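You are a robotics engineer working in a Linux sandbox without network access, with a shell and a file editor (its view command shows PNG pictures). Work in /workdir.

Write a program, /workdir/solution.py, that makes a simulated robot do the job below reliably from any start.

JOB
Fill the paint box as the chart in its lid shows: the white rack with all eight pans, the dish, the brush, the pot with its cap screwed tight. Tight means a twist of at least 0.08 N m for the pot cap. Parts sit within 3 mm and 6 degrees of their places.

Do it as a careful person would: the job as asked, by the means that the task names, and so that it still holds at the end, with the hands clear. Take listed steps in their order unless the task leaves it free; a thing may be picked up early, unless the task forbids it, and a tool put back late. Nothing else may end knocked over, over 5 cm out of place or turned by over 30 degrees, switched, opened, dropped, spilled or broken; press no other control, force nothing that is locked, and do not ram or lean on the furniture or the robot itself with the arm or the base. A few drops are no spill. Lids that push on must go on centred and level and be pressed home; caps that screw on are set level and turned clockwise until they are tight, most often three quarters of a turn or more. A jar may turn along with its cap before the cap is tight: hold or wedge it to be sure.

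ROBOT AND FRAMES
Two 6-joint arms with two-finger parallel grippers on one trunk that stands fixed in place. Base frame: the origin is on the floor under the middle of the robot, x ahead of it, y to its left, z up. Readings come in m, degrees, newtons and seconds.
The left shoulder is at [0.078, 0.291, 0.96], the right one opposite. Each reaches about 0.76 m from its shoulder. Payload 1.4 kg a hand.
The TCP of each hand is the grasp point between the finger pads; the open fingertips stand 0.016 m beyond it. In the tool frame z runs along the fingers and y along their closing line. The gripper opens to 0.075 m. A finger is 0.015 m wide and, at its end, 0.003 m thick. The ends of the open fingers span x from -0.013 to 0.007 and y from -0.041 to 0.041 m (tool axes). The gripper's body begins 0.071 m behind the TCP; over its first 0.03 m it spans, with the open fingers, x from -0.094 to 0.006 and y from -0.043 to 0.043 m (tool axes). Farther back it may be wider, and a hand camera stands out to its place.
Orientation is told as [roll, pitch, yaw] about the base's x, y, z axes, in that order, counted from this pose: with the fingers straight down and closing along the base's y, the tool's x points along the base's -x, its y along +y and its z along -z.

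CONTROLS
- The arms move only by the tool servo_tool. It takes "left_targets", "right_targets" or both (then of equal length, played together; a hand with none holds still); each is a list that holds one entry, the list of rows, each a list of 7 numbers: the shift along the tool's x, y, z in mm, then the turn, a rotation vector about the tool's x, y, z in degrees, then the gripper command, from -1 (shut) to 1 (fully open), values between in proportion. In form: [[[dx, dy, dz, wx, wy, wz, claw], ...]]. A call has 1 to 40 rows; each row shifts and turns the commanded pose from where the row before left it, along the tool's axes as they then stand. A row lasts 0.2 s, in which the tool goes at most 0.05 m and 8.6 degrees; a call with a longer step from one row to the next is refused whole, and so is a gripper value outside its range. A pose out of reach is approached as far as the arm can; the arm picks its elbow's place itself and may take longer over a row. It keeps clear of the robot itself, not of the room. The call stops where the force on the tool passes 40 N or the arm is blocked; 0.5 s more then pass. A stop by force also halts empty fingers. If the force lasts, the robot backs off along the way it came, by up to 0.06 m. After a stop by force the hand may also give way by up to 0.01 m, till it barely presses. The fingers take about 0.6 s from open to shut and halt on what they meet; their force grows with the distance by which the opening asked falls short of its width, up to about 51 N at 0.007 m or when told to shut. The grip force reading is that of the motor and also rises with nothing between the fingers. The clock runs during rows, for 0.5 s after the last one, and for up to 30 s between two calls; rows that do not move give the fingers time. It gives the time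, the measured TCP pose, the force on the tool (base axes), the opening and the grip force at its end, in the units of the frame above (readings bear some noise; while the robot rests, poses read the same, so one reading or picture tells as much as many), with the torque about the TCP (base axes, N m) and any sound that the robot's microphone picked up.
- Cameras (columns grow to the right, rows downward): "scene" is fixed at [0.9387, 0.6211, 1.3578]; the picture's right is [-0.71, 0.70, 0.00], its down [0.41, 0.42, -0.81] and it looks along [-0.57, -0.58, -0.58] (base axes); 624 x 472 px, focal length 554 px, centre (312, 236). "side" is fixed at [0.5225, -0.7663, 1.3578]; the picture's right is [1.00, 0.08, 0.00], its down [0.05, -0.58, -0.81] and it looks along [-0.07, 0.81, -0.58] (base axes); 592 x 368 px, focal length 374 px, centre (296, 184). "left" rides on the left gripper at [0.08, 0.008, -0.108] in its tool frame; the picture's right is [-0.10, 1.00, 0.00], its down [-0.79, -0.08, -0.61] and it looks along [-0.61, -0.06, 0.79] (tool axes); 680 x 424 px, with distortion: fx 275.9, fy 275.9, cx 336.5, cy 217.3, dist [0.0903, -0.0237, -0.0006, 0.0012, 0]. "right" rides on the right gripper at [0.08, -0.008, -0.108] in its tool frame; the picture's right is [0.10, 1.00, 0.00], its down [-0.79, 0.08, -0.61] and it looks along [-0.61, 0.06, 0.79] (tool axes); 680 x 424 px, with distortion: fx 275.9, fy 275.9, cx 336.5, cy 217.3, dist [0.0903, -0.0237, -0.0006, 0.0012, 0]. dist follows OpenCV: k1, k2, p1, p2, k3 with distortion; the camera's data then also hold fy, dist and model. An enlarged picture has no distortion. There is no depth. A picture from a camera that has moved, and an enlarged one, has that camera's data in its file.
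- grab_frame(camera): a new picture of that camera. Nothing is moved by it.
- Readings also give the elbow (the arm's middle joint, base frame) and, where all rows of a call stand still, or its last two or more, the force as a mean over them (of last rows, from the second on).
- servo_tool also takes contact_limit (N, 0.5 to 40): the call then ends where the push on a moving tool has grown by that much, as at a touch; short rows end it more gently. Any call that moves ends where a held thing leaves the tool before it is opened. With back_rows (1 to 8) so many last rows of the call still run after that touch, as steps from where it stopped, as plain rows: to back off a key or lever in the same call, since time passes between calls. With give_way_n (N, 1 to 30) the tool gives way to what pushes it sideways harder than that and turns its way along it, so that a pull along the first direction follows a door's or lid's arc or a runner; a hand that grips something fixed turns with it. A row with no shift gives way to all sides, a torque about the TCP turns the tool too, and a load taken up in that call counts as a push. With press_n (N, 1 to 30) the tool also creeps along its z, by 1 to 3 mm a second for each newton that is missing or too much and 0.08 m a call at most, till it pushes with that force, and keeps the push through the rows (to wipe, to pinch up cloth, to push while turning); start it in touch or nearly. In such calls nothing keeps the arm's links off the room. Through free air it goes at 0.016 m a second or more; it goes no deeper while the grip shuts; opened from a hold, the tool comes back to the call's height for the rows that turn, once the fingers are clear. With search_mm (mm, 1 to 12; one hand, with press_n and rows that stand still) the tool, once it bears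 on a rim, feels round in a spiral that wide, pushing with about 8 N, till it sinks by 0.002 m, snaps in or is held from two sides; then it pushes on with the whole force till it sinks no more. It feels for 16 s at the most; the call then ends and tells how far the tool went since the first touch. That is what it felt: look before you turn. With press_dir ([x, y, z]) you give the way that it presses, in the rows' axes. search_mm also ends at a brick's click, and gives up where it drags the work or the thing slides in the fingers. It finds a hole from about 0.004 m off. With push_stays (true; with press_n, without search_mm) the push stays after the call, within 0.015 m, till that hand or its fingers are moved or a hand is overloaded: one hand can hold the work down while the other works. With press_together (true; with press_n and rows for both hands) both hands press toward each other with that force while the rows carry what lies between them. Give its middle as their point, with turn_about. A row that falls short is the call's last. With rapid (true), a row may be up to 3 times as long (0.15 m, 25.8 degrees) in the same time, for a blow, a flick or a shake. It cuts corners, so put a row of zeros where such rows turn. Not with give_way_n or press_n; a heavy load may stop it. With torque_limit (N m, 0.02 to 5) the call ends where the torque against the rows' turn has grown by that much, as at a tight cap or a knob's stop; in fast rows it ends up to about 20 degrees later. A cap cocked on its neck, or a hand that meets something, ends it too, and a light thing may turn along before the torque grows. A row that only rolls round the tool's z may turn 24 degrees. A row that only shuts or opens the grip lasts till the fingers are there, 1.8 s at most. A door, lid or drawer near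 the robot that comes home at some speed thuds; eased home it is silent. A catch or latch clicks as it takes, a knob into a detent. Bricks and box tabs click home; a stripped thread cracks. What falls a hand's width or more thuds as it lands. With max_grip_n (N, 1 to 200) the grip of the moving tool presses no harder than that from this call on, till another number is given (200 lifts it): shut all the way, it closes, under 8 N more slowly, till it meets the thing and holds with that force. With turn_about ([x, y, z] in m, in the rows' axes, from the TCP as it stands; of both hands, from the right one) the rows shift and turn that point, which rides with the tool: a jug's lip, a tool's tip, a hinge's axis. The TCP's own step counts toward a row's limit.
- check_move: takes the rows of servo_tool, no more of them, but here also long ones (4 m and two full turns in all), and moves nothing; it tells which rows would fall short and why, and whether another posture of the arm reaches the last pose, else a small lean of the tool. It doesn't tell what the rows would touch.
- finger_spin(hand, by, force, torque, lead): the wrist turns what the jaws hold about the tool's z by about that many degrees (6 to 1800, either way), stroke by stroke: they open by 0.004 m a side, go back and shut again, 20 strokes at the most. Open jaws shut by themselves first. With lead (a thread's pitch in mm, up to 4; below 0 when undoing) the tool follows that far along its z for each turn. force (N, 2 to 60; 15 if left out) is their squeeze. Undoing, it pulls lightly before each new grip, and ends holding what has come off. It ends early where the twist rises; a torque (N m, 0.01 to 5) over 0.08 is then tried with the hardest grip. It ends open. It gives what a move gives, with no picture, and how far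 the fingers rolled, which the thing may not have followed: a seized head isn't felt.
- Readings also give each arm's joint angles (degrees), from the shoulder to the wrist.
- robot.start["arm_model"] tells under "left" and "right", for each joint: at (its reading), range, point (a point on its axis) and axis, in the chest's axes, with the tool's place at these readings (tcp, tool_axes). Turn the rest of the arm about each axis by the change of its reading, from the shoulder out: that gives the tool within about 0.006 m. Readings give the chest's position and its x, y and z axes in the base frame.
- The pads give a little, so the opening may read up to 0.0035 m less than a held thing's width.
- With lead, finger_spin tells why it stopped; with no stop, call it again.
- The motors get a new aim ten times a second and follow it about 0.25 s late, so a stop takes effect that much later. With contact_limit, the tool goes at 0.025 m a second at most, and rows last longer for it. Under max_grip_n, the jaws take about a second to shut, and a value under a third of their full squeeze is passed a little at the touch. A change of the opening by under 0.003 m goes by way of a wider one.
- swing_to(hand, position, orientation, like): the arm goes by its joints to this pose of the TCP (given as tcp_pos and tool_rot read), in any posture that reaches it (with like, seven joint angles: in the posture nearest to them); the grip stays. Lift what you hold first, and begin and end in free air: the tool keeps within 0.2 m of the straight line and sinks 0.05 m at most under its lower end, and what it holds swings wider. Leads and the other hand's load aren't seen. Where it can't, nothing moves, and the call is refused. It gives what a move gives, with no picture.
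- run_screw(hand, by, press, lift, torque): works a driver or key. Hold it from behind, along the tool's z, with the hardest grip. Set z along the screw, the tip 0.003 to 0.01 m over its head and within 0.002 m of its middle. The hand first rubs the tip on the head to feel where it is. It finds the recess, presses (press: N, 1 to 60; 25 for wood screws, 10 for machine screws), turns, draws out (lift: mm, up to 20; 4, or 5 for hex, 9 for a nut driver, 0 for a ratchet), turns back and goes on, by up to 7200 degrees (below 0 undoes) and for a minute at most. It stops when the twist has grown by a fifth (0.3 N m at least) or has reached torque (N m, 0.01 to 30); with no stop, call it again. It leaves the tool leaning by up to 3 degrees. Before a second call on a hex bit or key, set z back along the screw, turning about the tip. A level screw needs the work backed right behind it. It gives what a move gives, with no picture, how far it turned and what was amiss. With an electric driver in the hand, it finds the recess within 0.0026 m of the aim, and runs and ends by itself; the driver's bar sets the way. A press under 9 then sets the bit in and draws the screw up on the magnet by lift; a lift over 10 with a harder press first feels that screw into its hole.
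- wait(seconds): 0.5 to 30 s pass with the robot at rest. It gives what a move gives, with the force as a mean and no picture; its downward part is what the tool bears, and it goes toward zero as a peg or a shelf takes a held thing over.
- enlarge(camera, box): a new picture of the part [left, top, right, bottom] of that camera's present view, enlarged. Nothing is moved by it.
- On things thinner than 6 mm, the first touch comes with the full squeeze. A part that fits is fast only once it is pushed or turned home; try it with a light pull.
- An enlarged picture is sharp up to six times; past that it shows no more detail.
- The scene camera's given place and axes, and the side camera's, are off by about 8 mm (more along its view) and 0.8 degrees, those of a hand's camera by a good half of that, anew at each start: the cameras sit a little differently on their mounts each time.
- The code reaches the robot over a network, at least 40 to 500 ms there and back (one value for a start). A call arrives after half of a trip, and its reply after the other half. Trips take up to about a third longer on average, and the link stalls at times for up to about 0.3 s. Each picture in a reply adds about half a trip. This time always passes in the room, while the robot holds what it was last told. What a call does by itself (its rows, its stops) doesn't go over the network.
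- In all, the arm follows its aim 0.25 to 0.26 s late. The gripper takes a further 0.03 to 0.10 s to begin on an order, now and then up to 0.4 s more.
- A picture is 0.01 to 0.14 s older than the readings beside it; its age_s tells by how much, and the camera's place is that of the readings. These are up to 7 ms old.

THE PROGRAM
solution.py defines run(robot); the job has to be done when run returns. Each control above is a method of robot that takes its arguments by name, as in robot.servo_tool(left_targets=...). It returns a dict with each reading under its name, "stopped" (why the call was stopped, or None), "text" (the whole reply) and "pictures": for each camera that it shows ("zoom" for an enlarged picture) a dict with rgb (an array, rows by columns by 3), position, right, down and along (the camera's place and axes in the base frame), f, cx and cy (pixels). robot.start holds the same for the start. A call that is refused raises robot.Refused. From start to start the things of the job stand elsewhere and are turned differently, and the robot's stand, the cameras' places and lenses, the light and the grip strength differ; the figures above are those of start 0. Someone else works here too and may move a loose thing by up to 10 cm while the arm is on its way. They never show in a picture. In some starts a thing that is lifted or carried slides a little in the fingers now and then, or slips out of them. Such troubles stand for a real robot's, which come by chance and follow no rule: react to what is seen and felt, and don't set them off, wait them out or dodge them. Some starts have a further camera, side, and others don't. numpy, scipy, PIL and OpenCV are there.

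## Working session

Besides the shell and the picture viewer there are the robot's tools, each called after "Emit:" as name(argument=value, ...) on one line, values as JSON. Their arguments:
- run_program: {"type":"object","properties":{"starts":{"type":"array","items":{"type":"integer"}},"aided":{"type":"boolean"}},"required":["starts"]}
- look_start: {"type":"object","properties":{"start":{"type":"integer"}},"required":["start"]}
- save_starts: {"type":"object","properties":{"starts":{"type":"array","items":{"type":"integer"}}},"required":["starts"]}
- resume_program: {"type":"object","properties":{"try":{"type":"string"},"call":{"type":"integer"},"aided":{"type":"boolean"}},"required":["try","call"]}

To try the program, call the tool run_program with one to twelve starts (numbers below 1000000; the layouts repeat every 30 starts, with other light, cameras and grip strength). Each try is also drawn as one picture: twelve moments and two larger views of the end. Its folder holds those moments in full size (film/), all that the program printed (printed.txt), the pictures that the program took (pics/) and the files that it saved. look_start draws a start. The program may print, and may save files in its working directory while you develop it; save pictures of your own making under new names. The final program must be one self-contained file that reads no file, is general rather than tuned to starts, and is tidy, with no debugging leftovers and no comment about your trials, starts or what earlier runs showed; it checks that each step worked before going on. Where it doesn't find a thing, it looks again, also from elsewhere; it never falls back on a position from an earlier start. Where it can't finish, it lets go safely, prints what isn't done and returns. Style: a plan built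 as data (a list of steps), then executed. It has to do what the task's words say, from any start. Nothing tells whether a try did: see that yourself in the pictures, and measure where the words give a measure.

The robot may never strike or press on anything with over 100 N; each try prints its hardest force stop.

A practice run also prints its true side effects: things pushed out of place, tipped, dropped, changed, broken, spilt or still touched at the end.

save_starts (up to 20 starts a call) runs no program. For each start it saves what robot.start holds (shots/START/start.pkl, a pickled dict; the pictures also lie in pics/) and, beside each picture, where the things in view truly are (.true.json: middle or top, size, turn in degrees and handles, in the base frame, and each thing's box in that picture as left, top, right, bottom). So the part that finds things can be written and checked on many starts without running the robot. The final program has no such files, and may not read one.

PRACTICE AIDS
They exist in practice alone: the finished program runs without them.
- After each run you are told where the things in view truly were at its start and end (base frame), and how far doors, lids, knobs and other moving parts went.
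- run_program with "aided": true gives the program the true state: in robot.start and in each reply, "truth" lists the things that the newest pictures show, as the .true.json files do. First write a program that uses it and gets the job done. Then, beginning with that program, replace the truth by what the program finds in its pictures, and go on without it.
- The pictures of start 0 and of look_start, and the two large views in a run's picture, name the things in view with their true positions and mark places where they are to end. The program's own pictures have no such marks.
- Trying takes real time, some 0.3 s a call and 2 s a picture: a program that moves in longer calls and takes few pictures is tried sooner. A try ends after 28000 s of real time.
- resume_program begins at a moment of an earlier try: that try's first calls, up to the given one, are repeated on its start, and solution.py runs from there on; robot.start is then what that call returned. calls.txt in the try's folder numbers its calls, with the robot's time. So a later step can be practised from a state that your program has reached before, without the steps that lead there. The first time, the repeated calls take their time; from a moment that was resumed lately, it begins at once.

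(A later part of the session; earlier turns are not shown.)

View /tmp/a.png

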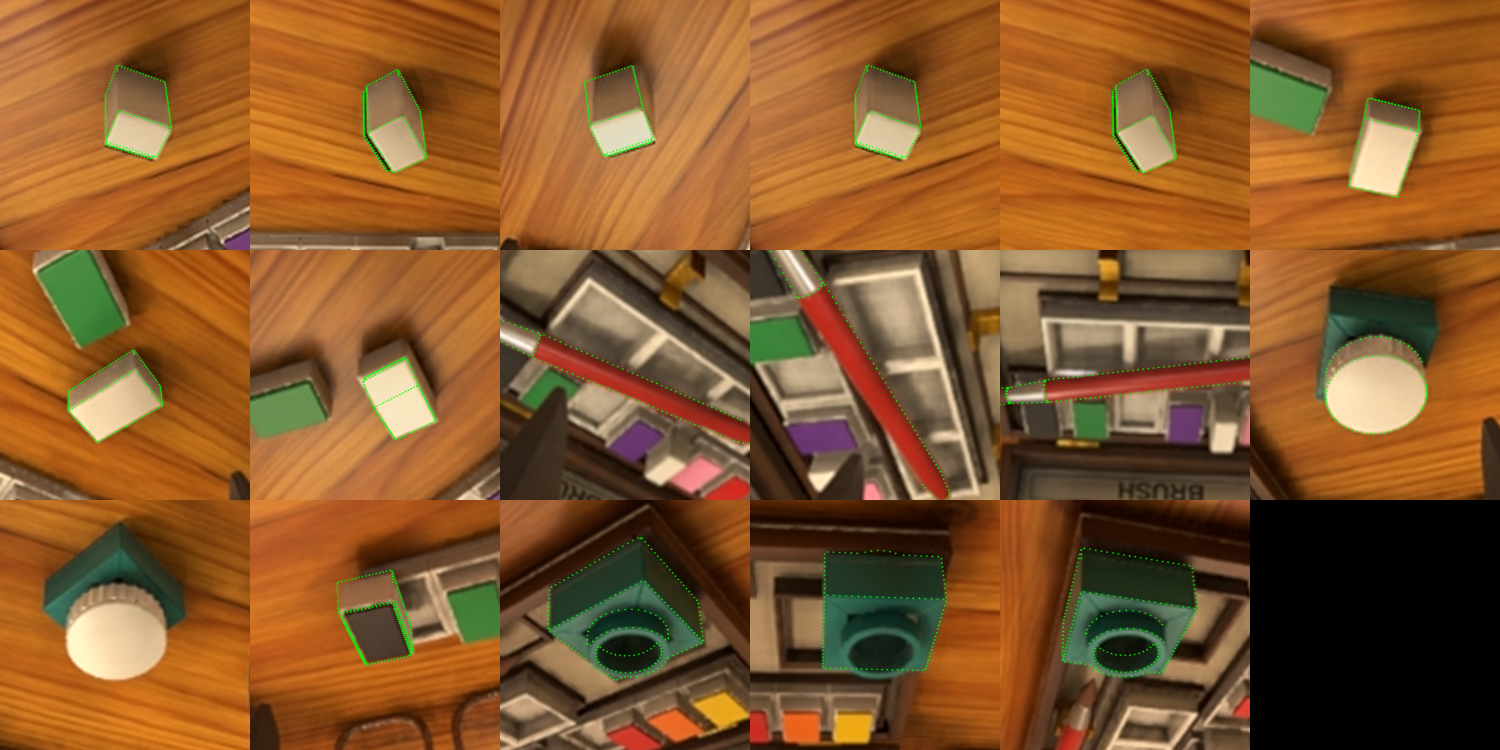

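```bash
cd /workdir; cat solution.py; wc -l src/*.py
```

```text
import sys; sys.path.insert(0,'/workdir/dev')
from tr import *
def body(robot,G):
    sol.ATTEMPTS=3;G.limit=2200
    inject(G,list(PAINTS)+['dish','brush','pot','cap'])
    sol.run(robot)
def run(robot): main(robot,body)
   174 src/a_frames.py
   184 src/b_shapes.py
   304 src/c_vision.py
    89 src/d_parts.py
   111 src/e_filter.py
   188 src/f_arm.py
   280 src/g_world.py
   274 src/h_planner.py
   543 src/i_job.py
  2147 total
```

```bash
cd /workdir; cat src/i_job.py
```

```text
# ---------------------------------------------------------------- the job

# A step: a part, what it goes into, its pose there, how high the rim stands over that, the push that seats
# it, the ways round that it may lie, and whether it is screwed on.
Step = namedtuple("Step", "part home seat rim push ways screwed", defaults=(spins(1), False))
# Where the left hand looks from: x, y, z, heading and lean. The right hand's places mirror these.
LOOKOUTS = [(0.36, 0.18, 1.0, 0, 0), (0.36, 0.18, 1.0, 0, 28), (0.40, 0.36, 1.0, -15, 20), (0.30, 0.33, 0.98, 0, 0),
            (0.56, 0.42, 1.0, -35, 35), (0.52, 0.26, 1.02, 0, 25)]
PARKED = (0.24, 0.42, 0.97, 25, 5)
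PITCH, THREAD_DEPTH = 3 * MM, 7.2 * MM
# The cap is turned with this squeeze at first, so far at a time, and holds firm when the twist rises by this much.
TURNING_SQUEEZE, NOTCH, TIGHT = 15, 10 * DEG, 0.14
# Open fingers go round the cap this much higher, to keep off the pot's corners.
LIFT = 5 * MM
ATTEMPTS = 6


def make_plan(chart):
    """The pans go in from the rack's knob outwards, which leaves the fingers most room."""
    def pocket(name, height):
        return shift(*np.array([*POCKETS[name][:2], height]) * MM)

    wells = sorted(zip(chart, WELLS), key=lambda well: abs(well[1]))
    return [*(Step(paint, "rack", shift(0, y * MM, WELL_FLOOR), 5.6 * MM, 4) for paint, y in wells),
            Step("rack", "box", pocket("rack", 8.2), 5 * MM, 6),
            Step("dish", "box", pocket("dish", 7.8), 4 * MM, 5),
            Step("brush", "box", pocket("brush", 15.5), 10 * MM, 8, ways=spins(2)),
            Step("pot", "box", pocket("pot", 7.8), 8 * MM, 5),
            Step("cap", "pot", shift(z=27 * MM), 0, 3, screwed=True)]


def stays(T, expected):
    change = offset(T, expected)
    return np.linalg.norm(change[:3]) < 0.012 and abs(change[5]) < 12 * DEG


class Job:
    def __init__(self, robot):
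        self.world, self.grudges, self.failures = World(robot), Grudges(), Counter()
        self.parts, self.arms = self.world.parts, self.world.arms
        self.plan, self.searches, self.box_dragged = [], Counter(), np.zeros(6)

    # ---- going and looking

    def travel(self, arm, T):
        goal = arm.posture(T)
        if room(goal) < 0:
            raise Trouble(f"the {arm.hand} arm cannot reach there")
        arm.follow(route(self.world, arm, goal))

    def station(self, arm, station):
        T = station_pose(arm, *station)
        if arm.posture(T) is None or np.abs(arm.posture(T) - arm.q).max() > 5 * DEG:
            self.travel(arm, T)

    def make_way_for(self, arm):
        self.station(next(other for other in self.arms.values() if other is not arm), PARKED)

    def rise(self, arm, away=None):
        """Backs off from the work the given or the freest way, nearer to the shoulder if the arm is too short for it."""
        T, obstacles = arm.tool.pose, self.world.obstacles(self.world.held_by(arm))
        inward = (shoulder(arm.hand) - T[:3, 3]) * [1, 1, 0]
        goals = [shift(*way * HOVER + share * inward) @ T for way in ([UP, -T[:3, 2]] if away is None else [away])
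                 for share in (0, 0.01, 0.02, 0.04, 0.08)]
        goals = [goal for goal in goals if room(arm.posture(goal)) > 0.3] or goals[-1:]
        if away is None and len(goals) > 1:
            goals.sort(key=lambda goal: -min(0.5, clearance(arm.body(arm.posture(goal), arm.width), obstacles)))
        arm.glide(goals[0], 1.5 * DEG)

    def review(self, view, parts=None):
        """Follows up the loose parts in a wide view, and looks for those that are lost."""
        parts = parts or self.parts.values()
        for part in parts:
            if part.found and part.parent is None:
                self.world.track(view, part)
        for part in parts:
            if not part.found and (self.parts["box"].found or part.name == "box"):
                self.world.detect(view, part)
        for step in self.plan:
            if self.parts[step.part] in parts and not self.parts[step.part].found and self.parts[step.home].known:
                self.look_on_seat(view, step)
        if self.parts["box"].found:
            self.world.note_chart(view)
            self.world.table.note(view, self.world.items() + self.world.hands())

    def survey(self, enough, least=0):
        """Looks from one lookout after another until enough is known."""
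        for count, (lookout, arm) in enumerate(itertools.product(LOOKOUTS, self.arms.values())):
            if count >= least and enough():
                return
            with contextlib.suppress(Trouble):
                self.station(arm, lookout)
                self.review(self.world.view(arm.hand))
        for name in self.world.cameras:
            if name not in SIDE and not enough():
                self.review(self.world.view(name))

    def look_on_seat(self, view, step):
        """Looks for a lost part on its seat, where it may have stayed or fallen."""
        part, home = self.parts[step.part], self.parts[step.home]
        for seat in (shift(z=-0.5 * THREAD_DEPTH * step.screwed) @ step.seat @ way for way in step.ways):
            if not part.found and self.world.trial(view, part, home.pose @ seat, spread(1.5, 2, 2, 2))[0] > part.look.sure:
                part.reset(seat, UNSEATED, home)
                part.found, part.seat = self.world.observe(view, part).quality > GOOD_FIT, None if step.screwed else seat
                if not step.screwed:
                    self.check_seats(view, [part])

    def look_about(self, part):
        """Looks closely, from one side after another, at the place where a part was last."""
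        point = part.pose[:3, 3]
        for side in (0, 40 * DEG, -40 * DEG):
            options = []
            for arm, lean in itertools.product(self.arms.values(), (0, 12, 24, 36)):
                x, y, _ = point - shoulder(arm.hand)
                T = pose(tool_axes(np.arctan2(y, x) + side, lean * DEG), point) @ shift(z=-0.09 - 0.6 * part.shape.radius)
                if option := stance(self.world, arm, T, FULL_WIDTH, self.world.obstacles()):
                    options.append((option.cost, arm, T))
            if options and not part.found:
                _, arm, T = min(options, key=lambda option: option[0])
                with contextlib.suppress(Trouble):
                    self.make_way_for(arm)
                    arm.opening = FULL_WIDTH
                    self.travel(arm, T)
                    view = self.world.view(arm.hand)
                    self.review(view)
                    if not part.found:
                        self.world.rummage(view, part)

    def find(self, *parts):
        """Searches for those of some parts that are lost, or lie in something that is."""
        for part in parts:
            if part.home is not None and part.found:
                self.find(part.home)
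            while not part.found and self.searches[part] < 2:
                self.searches[part] += 1
                if part.ever_found:
                    self.look_about(part)
                self.survey(lambda: part.found)
            if not part.found:
                raise Trouble(f"the {part.name} is not to be seen")
            self.searches[part] = 0

    def get_bearings(self):
        for arm in self.arms.values():
            self.station(arm, LOOKOUTS[0])
            self.world.calibrate(arm)
        self.survey(lambda: self.world.chart() and all(part.found for part in self.parts.values() if part.handling), 6)

    def sight(self, move, home, seat):
        """Measures the held part and what it goes into in one picture."""
        part = move.part
        view = self.world.view(move.arm.hand, np.vstack([part.corners(0.01), apply(home.pose @ seat @ inverse(part.pose), part.corners(0.022))]))
        fits = [self.world.observe(view, home, MOVED), self.world.observe(view, part, SLID)]
        if min(fit.quality for fit in fits) < GOOD_FIT:
            raise Trouble(f"the {part.name} or the {home.name} is not where it should be")

    # ---- taking and letting go

    def approach(self, move):
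        """Brings the open hand over a part, and tells whether the part still lies there."""
        part, arm, expected = move.part, move.arm, move.part.pose
        self.make_way_for(arm)
        arm.opening = (move.grip.width + 2 * move.grip.gap) * MM
        self.travel(arm, shift(*move.pick.away * HOVER) @ part.pose @ move.pick.turn @ move.hold)
        self.review(self.world.view(arm.hand))
        return part.known and stays(part.pose, expected)

    def close_in(self, move, lift=0.0):
        """Brings the open fingers round a part. If clutter hides it from there, the last sight of it has to do."""
        for height in (0.4 * HOVER, lift):
            move.arm.glide(shift(*move.pick.away * height) @ move.part.pose @ move.pick.turn @ move.hold)
        self.seen_between_fingers(move)

    def seen_between_fingers(self, move):
        part = move.part
        view = self.world.view(move.arm.hand, part.corners(0.012 if part.home is None else 0.03))
        if part.home is not None:
            self.world.observe(view, part.home)
        return self.world.observe(view, part, MOVED if part.home is None else UNSEATED).quality > GOOD_FIT

    def clasp(self, move, turn, squeeze):
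        move.arm.settle(move.part.pose @ turn @ move.hold, PAD, (1, 1, 0.8, 2, 2, 2.5))
        move.arm.grip(0, max_grip_n=squeeze)
        self.check_hold(move)

    @staticmethod
    def holds(move):
        return -4.5 < move.arm.width / MM - move.grip.width < 2.5

    def check_hold(self, move):
        if not self.holds(move):
            raise Trouble(f"the {move.part.name} is not held")

    def take(self, move):
        part, arm = move.part, move.arm
        self.close_in(move)
        self.clasp(move, move.pick.turn, part.handling.squeeze)
        part.local, part.seat = part.local @ move.pick.turn, None
        part.attach(arm.tool)
        part.loosen(np.diag([0.5 * MM, 3 * MM, 0.4 * MM, 3 * DEG, 1 * DEG, 4 * DEG]) ** 2)
        part.expect(arm.tool, inverse(move.hold), (50, 0.5, 50, 1, 50, 1))
        if part.name != "box":
            arm.load = part.handling.weight
            self.rise(arm, move.pick.away)
            self.check_hold(move)

    def release(self, move, share):
        """Opens the fingers by a share of the grip's gap, and farther if they come to rest on something."""
        arm = move.arm
        arm.load = 0.0
        arm.grip((move.grip.width + 2 * max(1.5, share * move.grip.gap)) * MM)
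        if arm.width > arm.opening + 0.7 * MM:
            arm.grip(arm.width + 6 * MM)

    def set_down(self, move):
        """Brings the held part to its spot on the table; the box is dragged there."""
        part, arm = move.part, move.arm

        def goal(height):
            return shift(z=height) @ move.spot @ move.place.turn @ inverse(part.local)

        if part.name == "box":
            before = part.pose
            arm.drag(goal(0))
            self.box_dragged += offset(part.pose, before)
        else:
            self.travel(arm, shift(*move.place.away * 0.8 * HOVER) @ goal(0))
            self.check_hold(move)
            self.world.observe(self.world.view(arm.hand, part.corners(0.01)), part, SLID)
            arm.glide(goal(6 * MM))
            arm.glide(goal(-2 * MM), 0.5 * DEG)
            arm.press(2, part.local[:3, 3])
            if abs(part.pose[2, 3] - TABLE) > 6 * MM:
                raise Trouble(f"the {part.name} does not come to rest on the table")
        self.release(move, 0.6)
        part.rest()
        self.rise(arm, move.place.away)
        self.review(self.world.view(arm.hand))

    # ---- seating

    def carry(self, step, move):
        """Brings the held part over its seat, wherever that is by now, and gives the move as it then stands."""
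        part, arm, home = move.part, move.arm, self.parts[step.home]
        for _ in range(3):
            expected = home.pose
            self.travel(arm, shift(*move.place.away * HOVER) @ home.pose @ step.seat @ move.place.turn @ inverse(part.local))
            self.check_hold(move)
            self.review(self.world.view(arm.hand), [home.home or home])
            if home.known and stays(home.pose, expected):
                return move
            self.find(home)
            self.make_way_for(arm)
            places = places_of(self.world, part, step, self.grudges, [(arm, move.grasp)])
            if not places:
                break
            move = move._replace(place=places[arm, move.grasp])
        raise Trouble(f"the {home.name} has moved away")

    def insert(self, step, move):
        """Lands the held part on its seat, again and again until it is seen to be in."""
        part, arm, home, seat = move.part, move.arm, self.parts[step.home], step.seat @ move.place.turn
        x, y = part.shape.high[:2] / MM
        tolerance = np.array([0.7, 0.7, 2, *np.minimum(np.array([1.2 / y, 1 / x, 0.7 / max(x, y)]) / DEG, 2)])
        on_rim = shift(z=step.rim) @ seat, (99, 99, 0.6, 99, 99, 99)

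        def goal(height, away=UP):
            return shift(*away * height) @ home.pose @ seat @ inverse(part.local)

        for attempt in range(8):
            if part.against(home, seat)[0][2] > step.rim + 3 * MM:
                if attempt:
                    arm.glide(goal(HOVER, move.place.away))
                self.sight(move, home, seat)
                arm.settle(goal(0.9 * HOVER, move.place.away), part.local[:3, 3], tolerance * [2, 2, 4, 2, 2, 2])
            arm.glide(goal(step.rim + 4 * MM))
            self.sight(move, home, seat)
            arm.settle(goal(step.rim + 4 * MM), part.local[:3, 3], tolerance)
            arm.glide(goal(-MM), 0.5 * DEG)
            arm.press(step.push + arm.load, part.local[:3, 3])
            part.loosen(spread(0.3, 0.3, 1.5, 1.5))
            home.loosen(spread(0.7, 0, 0, 0.4))
            arm.tool.loosen(spread(0.4, 0.4, 0.2, 0.2))
            self.sight(move, home, seat)
            if step.screwed and part.surprise(home, *on_rim) < 3:
                part.expect(home, *on_rim)
            if part.surprise(home, seat, (0.5, 0.5, 0.5, *2 * tolerance[3:])) < 3:
                return part.reset(seat, spread(0.3, 0.3, 0.5, 0.6), home)
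            if part.small and not step.screwed and part.surprise(home, *on_rim) < 2.5:
                part.expect(home, *on_rim)
        raise Trouble(f"the {part.name} does not go in")

    def leave(self, move, seat):
        """Lets go of a seated part, widely if there is room for that."""
        part, arm = move.part, move.arm
        body = arm.body(arm.q, (move.grip.width + 2 * move.grip.gap) * MM)
        obstacles = self.world.obstacles(part, *self.world.riders(part))
        roomy = all(clearance(body + [*move.place.away * HOVER * share, 0], obstacles) > 0.7 for share in (0, 0.3, 1))
        self.release(move, 1 if roomy else 0)
        self.back_off(move, seat)

    def back_off(self, move, seat):
        move.part.reset(seat, spread(0.3, 0.3, 0.5, 0.6), move.part.home)
        move.part.seat = seat
        self.rise(move.arm, move.place.away)
        self.check_seats(self.world.view(move.arm.hand), [move.part])

    def seems_seated(self, view, part, seat):
        """Whether a view shows a part on a seat; a part that is hidden gets the benefit of the doubt."""
        self.world.observe(view, part.home, MOVED if part.home.parent is None else None)
        part.reset(seat, spread(0.5, 0.5, 0.7, 0.7), part.home)
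        fit = self.world.observe(view, part, UNSEATED)
        part.found = fit.shown < 0.5 or fit.quality > (GOOD_FIT if fit.colours > 0.4 else 0.7)
        return part.found and part.surprise(part.home, seat, (0.8, 0.8, 0.8, 2, 2, 2)) < 3

    def check_seats(self, view, parts):
        """Takes back the seat of each part that a view shows to be off it, also when enlarged."""
        for part in parts:
            if not (self.seems_seated(view, part, part.seat)
                    or self.seems_seated(self.world.view(view.name, part.corners(0.03)), part, part.seat)):
                part.seat = None

    # ---- screwing

    def arc(self, move, start, angles):
        """The postures in which the hand has followed the cap's thread clockwise from a pose."""
        middle = move.part.pose[:3, 3]
        postures = [move.arm.posture(shift(*middle - UP * PITCH * a / (2 * np.pi)) @ pose(Rz(-a)) @ shift(*-middle) @ start) for a in angles]
        if min(map(room, postures)) < -0.5:
            raise Trouble(f"the {move.arm.hand} arm cannot turn the {move.part.name}")
        return postures

    def stroke(self, move, usual):
        """Turns the hand clockwise round the cap as far as it can. Gives the twists felt, and whether the cap held firm."""
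        arm, start, twists, firm = move.arm, move.arm.tool.pose, [], False
        postures = self.arc(move, start, np.arange(0, move.place.sweep + DEG, NOTCH / 2))
        lean_in = arm.strain(-2 * UP * self.holds(move), apply(inverse(start), move.part.pose[:3, 3]))
        aims = [q + arm.trail(q) * np.tanh((q - last) / (0.3 * DEG)) + lean_in for last, q in zip(postures, postures[1:])]
        while 2 * len(twists) < len(aims) and not firm:
            twists.append(arm.send(aims[2 * len(twists):][:2])[f"{arm.hand}_torque"][2])
            firm = usual is not None and twists[-1] - usual[len(twists) - 1] > TIGHT
        arm.send([arm.q + TWITCH, arm.q])
        return twists, firm

    def wind(self, step, move, usual):
        """Makes one stroke, lets go, turns back and looks how far the cap has come."""
        part, (twists, firm) = move.part, self.stroke(move, usual)
        turned = min(len(twists) * NOTCH, move.place.sweep)
        depth = self.depth(step) + self.holds(move) * PITCH * (turned - firm * NOTCH) / (2 * np.pi)
        self.release(move, 0.8)
        part.reset(shift(z=-min(depth, THREAD_DEPTH)) @ step.seat @ move.place.turn, spread(0.3, 1, 0.7, 0.1), self.parts[step.home])
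        back = np.linspace(turned, 0, int(turned / (15 * DEG)) + 2)
        move.arm.follow(self.arc(move, shift(*move.place.away * LIFT) @ part.pose @ move.hold, back))
        if not self.seen_between_fingers(move):
            raise Trouble(f"the {part.name} is not between the fingers")
        return twists, firm

    def screw(self, step, move):
        """Turns the cap stroke by stroke, until it is down and has held firm twice in a row.

        A first stroke with open fingers shows what twist the joints take by themselves. If the cap is
        down and still turns freely, the pads are slipping on it and have to squeeze harder.
        """
        felt, firm_strokes, squeeze = [self.wind(step, move, None)[0]], 0, TURNING_SQUEEZE
        for _ in range(round(1200 * DEG / move.place.sweep) + 4):
            down = self.depth(step) > 0.8 * THREAD_DEPTH
            self.clasp(move, np.eye(4), squeeze)
            twists, firm = self.wind(step, move, np.median(felt[:5], axis=0))
            firm_strokes = firm_strokes + 1 if firm else 0
            if firm_strokes > 1 and self.depth(step) > 0.7 * THREAD_DEPTH:
                return self.back_off(move, shift(z=-THREAD_DEPTH) @ step.seat @ move.place.turn)
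            if not firm and down:
                squeeze = min(squeeze + 3, 2 * TURNING_SQUEEZE)
            elif not firm:
                felt.append(twists)
        raise Trouble(f"the {move.part.name} does not get tight")

    def depth(self, step):
        """How far a cap has gone down its thread."""
        return step.seat[2, 3] - self.parts[step.part].local[2, 3]

    def on_thread(self, step):
        part, home = self.parts[step.part], self.parts[step.home]
        return (step.screwed and part.home is home and np.linalg.norm(part.local[:2, 3]) < 2 * MM
                and self.depth(step) > -MM and part.local[2, 2] > np.cos(5 * DEG))

    def screw_on(self, step):
        """Takes a cap that is on its thread with the grasp that turns it best, and screws it tight."""
        part = self.parts[step.part]
        part.local = shift(z=-self.depth(step)) @ step.seat
        places = places_of(self.world, part, step, self.grudges)
        move = best_move(part, places, places)
        if move is None:
            raise Trouble(f"no grasp can turn the {part.name}")
        with self.making(move), self.grudges.blaming("place", move):
            if self.approach(move):
                self.close_in(move, LIFT)
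                self.screw(step, move)

    # ---- the steps

    def put(self, step):
        """Carries out a step, with whatever moves have to come first."""
        part, home = self.parts[step.part], self.parts[step.home]
        for _ in range(9):
            self.find(part, home)
            if self.done(step):
                return
            if self.on_thread(step):
                self.screw_on(step)
            else:
                self.make(choose_move(self.world, part, step, self.grudges), step)
        raise Trouble(f"the {part.name} does not get nearer to its place")

    def make(self, move, step=None):
        """Takes a part and brings it to a spot on the table, or to the seat of a step."""
        with self.making(move):
            with self.grudges.blaming("pick", move):
                if not self.approach(move) or move.spot is None and not self.parts[step.home].known:
                    return
                self.take(move)
            if move.spot is not None:
                return self.set_down(move)
            move = self.carry(step, move)
            with self.grudges.blaming("place", move):
                self.insert(step, move)
                if not step.screwed:
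                    return self.leave(move, step.seat @ move.place.turn)
                self.wind(step, move, None)
                self.rise(move.arm, move.place.away)

    @contextlib.contextmanager
    def making(self, move):
        try:
            yield
        except Exception:
            self.recover(move)
            raise

    def put_aside(self, move):
        """Sets a held part down on a free spot of the table."""
        part, arm = move.part, move.arm
        self.rise(arm)
        for T in itertools.islice(free_spots(self.world, part, part.pose[:3, 3]), 250):
            places = stances(self.world, part, T, part.handling.turns, 0.6, [(arm, move.grasp)])
            if places:
                return self.set_down(move._replace(place=places[arm, move.grasp], spot=T))

    def lower(self, move):
        """Brings a held part straight down onto whatever is under it."""
        part, arm = move.part, move.arm
        obstacles = self.world.obstacles(part, *self.world.riders(part))
        points = np.vstack([np.pad(apply(part.pose, part.skin), ((0, 0), (0, 1)), constant_values=MM), arm.body(arm.q, arm.width)])
        drop = next(drop for drop in itertools.count(0, 2 * MM) if clearance(points - [0, 0, drop + 2 * MM, 0], obstacles) < 0.5)
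        arm.glide(shift(z=-drop) @ arm.tool.pose)

    def recover(self, move):
        """Leaves the hand empty and clear of the work after a move has failed. Its part has to be found anew."""
        part, arm = move.part, move.arm
        for put_down in (self.put_aside, self.lower):
            with contextlib.suppress(Trouble):
                if part.held and self.holds(move) and part.name != "box":
                    put_down(move)
        with contextlib.suppress(Trouble):
            if arm.opening == 0:
                self.release(move, 1)
        if part.held:
            part.rest()
        part.found, part.seat = False, None
        with contextlib.suppress(Trouble):
            if arm.tool.pose[2, 3] < TABLE + 0.07:
                self.rise(arm)
            self.review(self.world.view(arm.hand))

    def done(self, step):
        part = self.parts[step.part]
        return part.seat is not None and part.found

    def next_step(self):
        """The first step that is still open; among the pans, one that has failed lets the others go first."""
        waiting = [step for step in self.plan if not self.done(step) and self.failures[step.part] < ATTEMPTS]
        alike = [step for step in waiting if step.home == waiting[0].home == "rack"] or waiting[:1]
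        return min(alike, key=lambda step: self.failures[step.part] // 2, default=None)

    def work_through(self):
        while step := self.next_step():
            attempt(self.put, step)
            self.failures[step.part] += not self.done(step)

    def put_box_back(self):
        """Drags the box back if it has been dragged far."""
        box = self.parts["box"]
        for _ in range(3):
            if slide_length(self.box_dragged) > 0.03:
                self.find(box)
                spots = [nudge(box.pose, -share * self.box_dragged * [1, 1, 0, 0, 0, 1]) for share in (0.85, 0.7)]
                if move := move_to_spot(self.world, box, picks_of(self.world, box, self.grudges), spots, None):
                    attempt(self.make, move)

    def inspect(self):
        """Looks at everything that has been seated once more, from both sides."""
        for arm in self.arms.values():
            with contextlib.suppress(Trouble):
                self.make_way_for(arm)
                arm.opening = FULL_WIDTH
                middle = self.parts["box"].pose[:3, 3]
                self.station(arm, (middle[0] - 0.06, SIDE[arm.hand] * middle[1] + 0.06, 0.93, -10, 25))
                view = self.world.view(arm.hand)
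                self.review(view, [self.parts["box"]])
                self.check_seats(view, [self.parts[step.part] for step in self.plan if self.done(step) and self.parts[step.part].known])

    def withdraw(self):
        for arm in self.arms.values():
            attempt(self.station, arm, PARKED)

    def carry_out(self):
        self.get_bearings()
        if not self.world.chart():
            raise Trouble("the chart in the lid is not to be seen")
        self.plan = make_plan(self.world.chart())
        for _ in range(3):
            self.work_through()
            attempt(self.put_box_back)
            self.inspect()
            if all(map(self.done, self.plan)):
                return
            self.failures.clear()
            self.searches.clear()


def attempt(action, *arguments):
    try:
        action(*arguments)
    except Exception as trouble:
        print(f"Trouble: {trouble}.")


def run(robot):
    job = Job(robot)
    attempt(job.carry_out)
    job.withdraw()
    missing = [step.part for step in job.plan or make_plan(PAINTS) if not job.done(step)]
    print("Not done: " + ", ".join(missing) if missing else "The box is filled and the cap is tight.")
```

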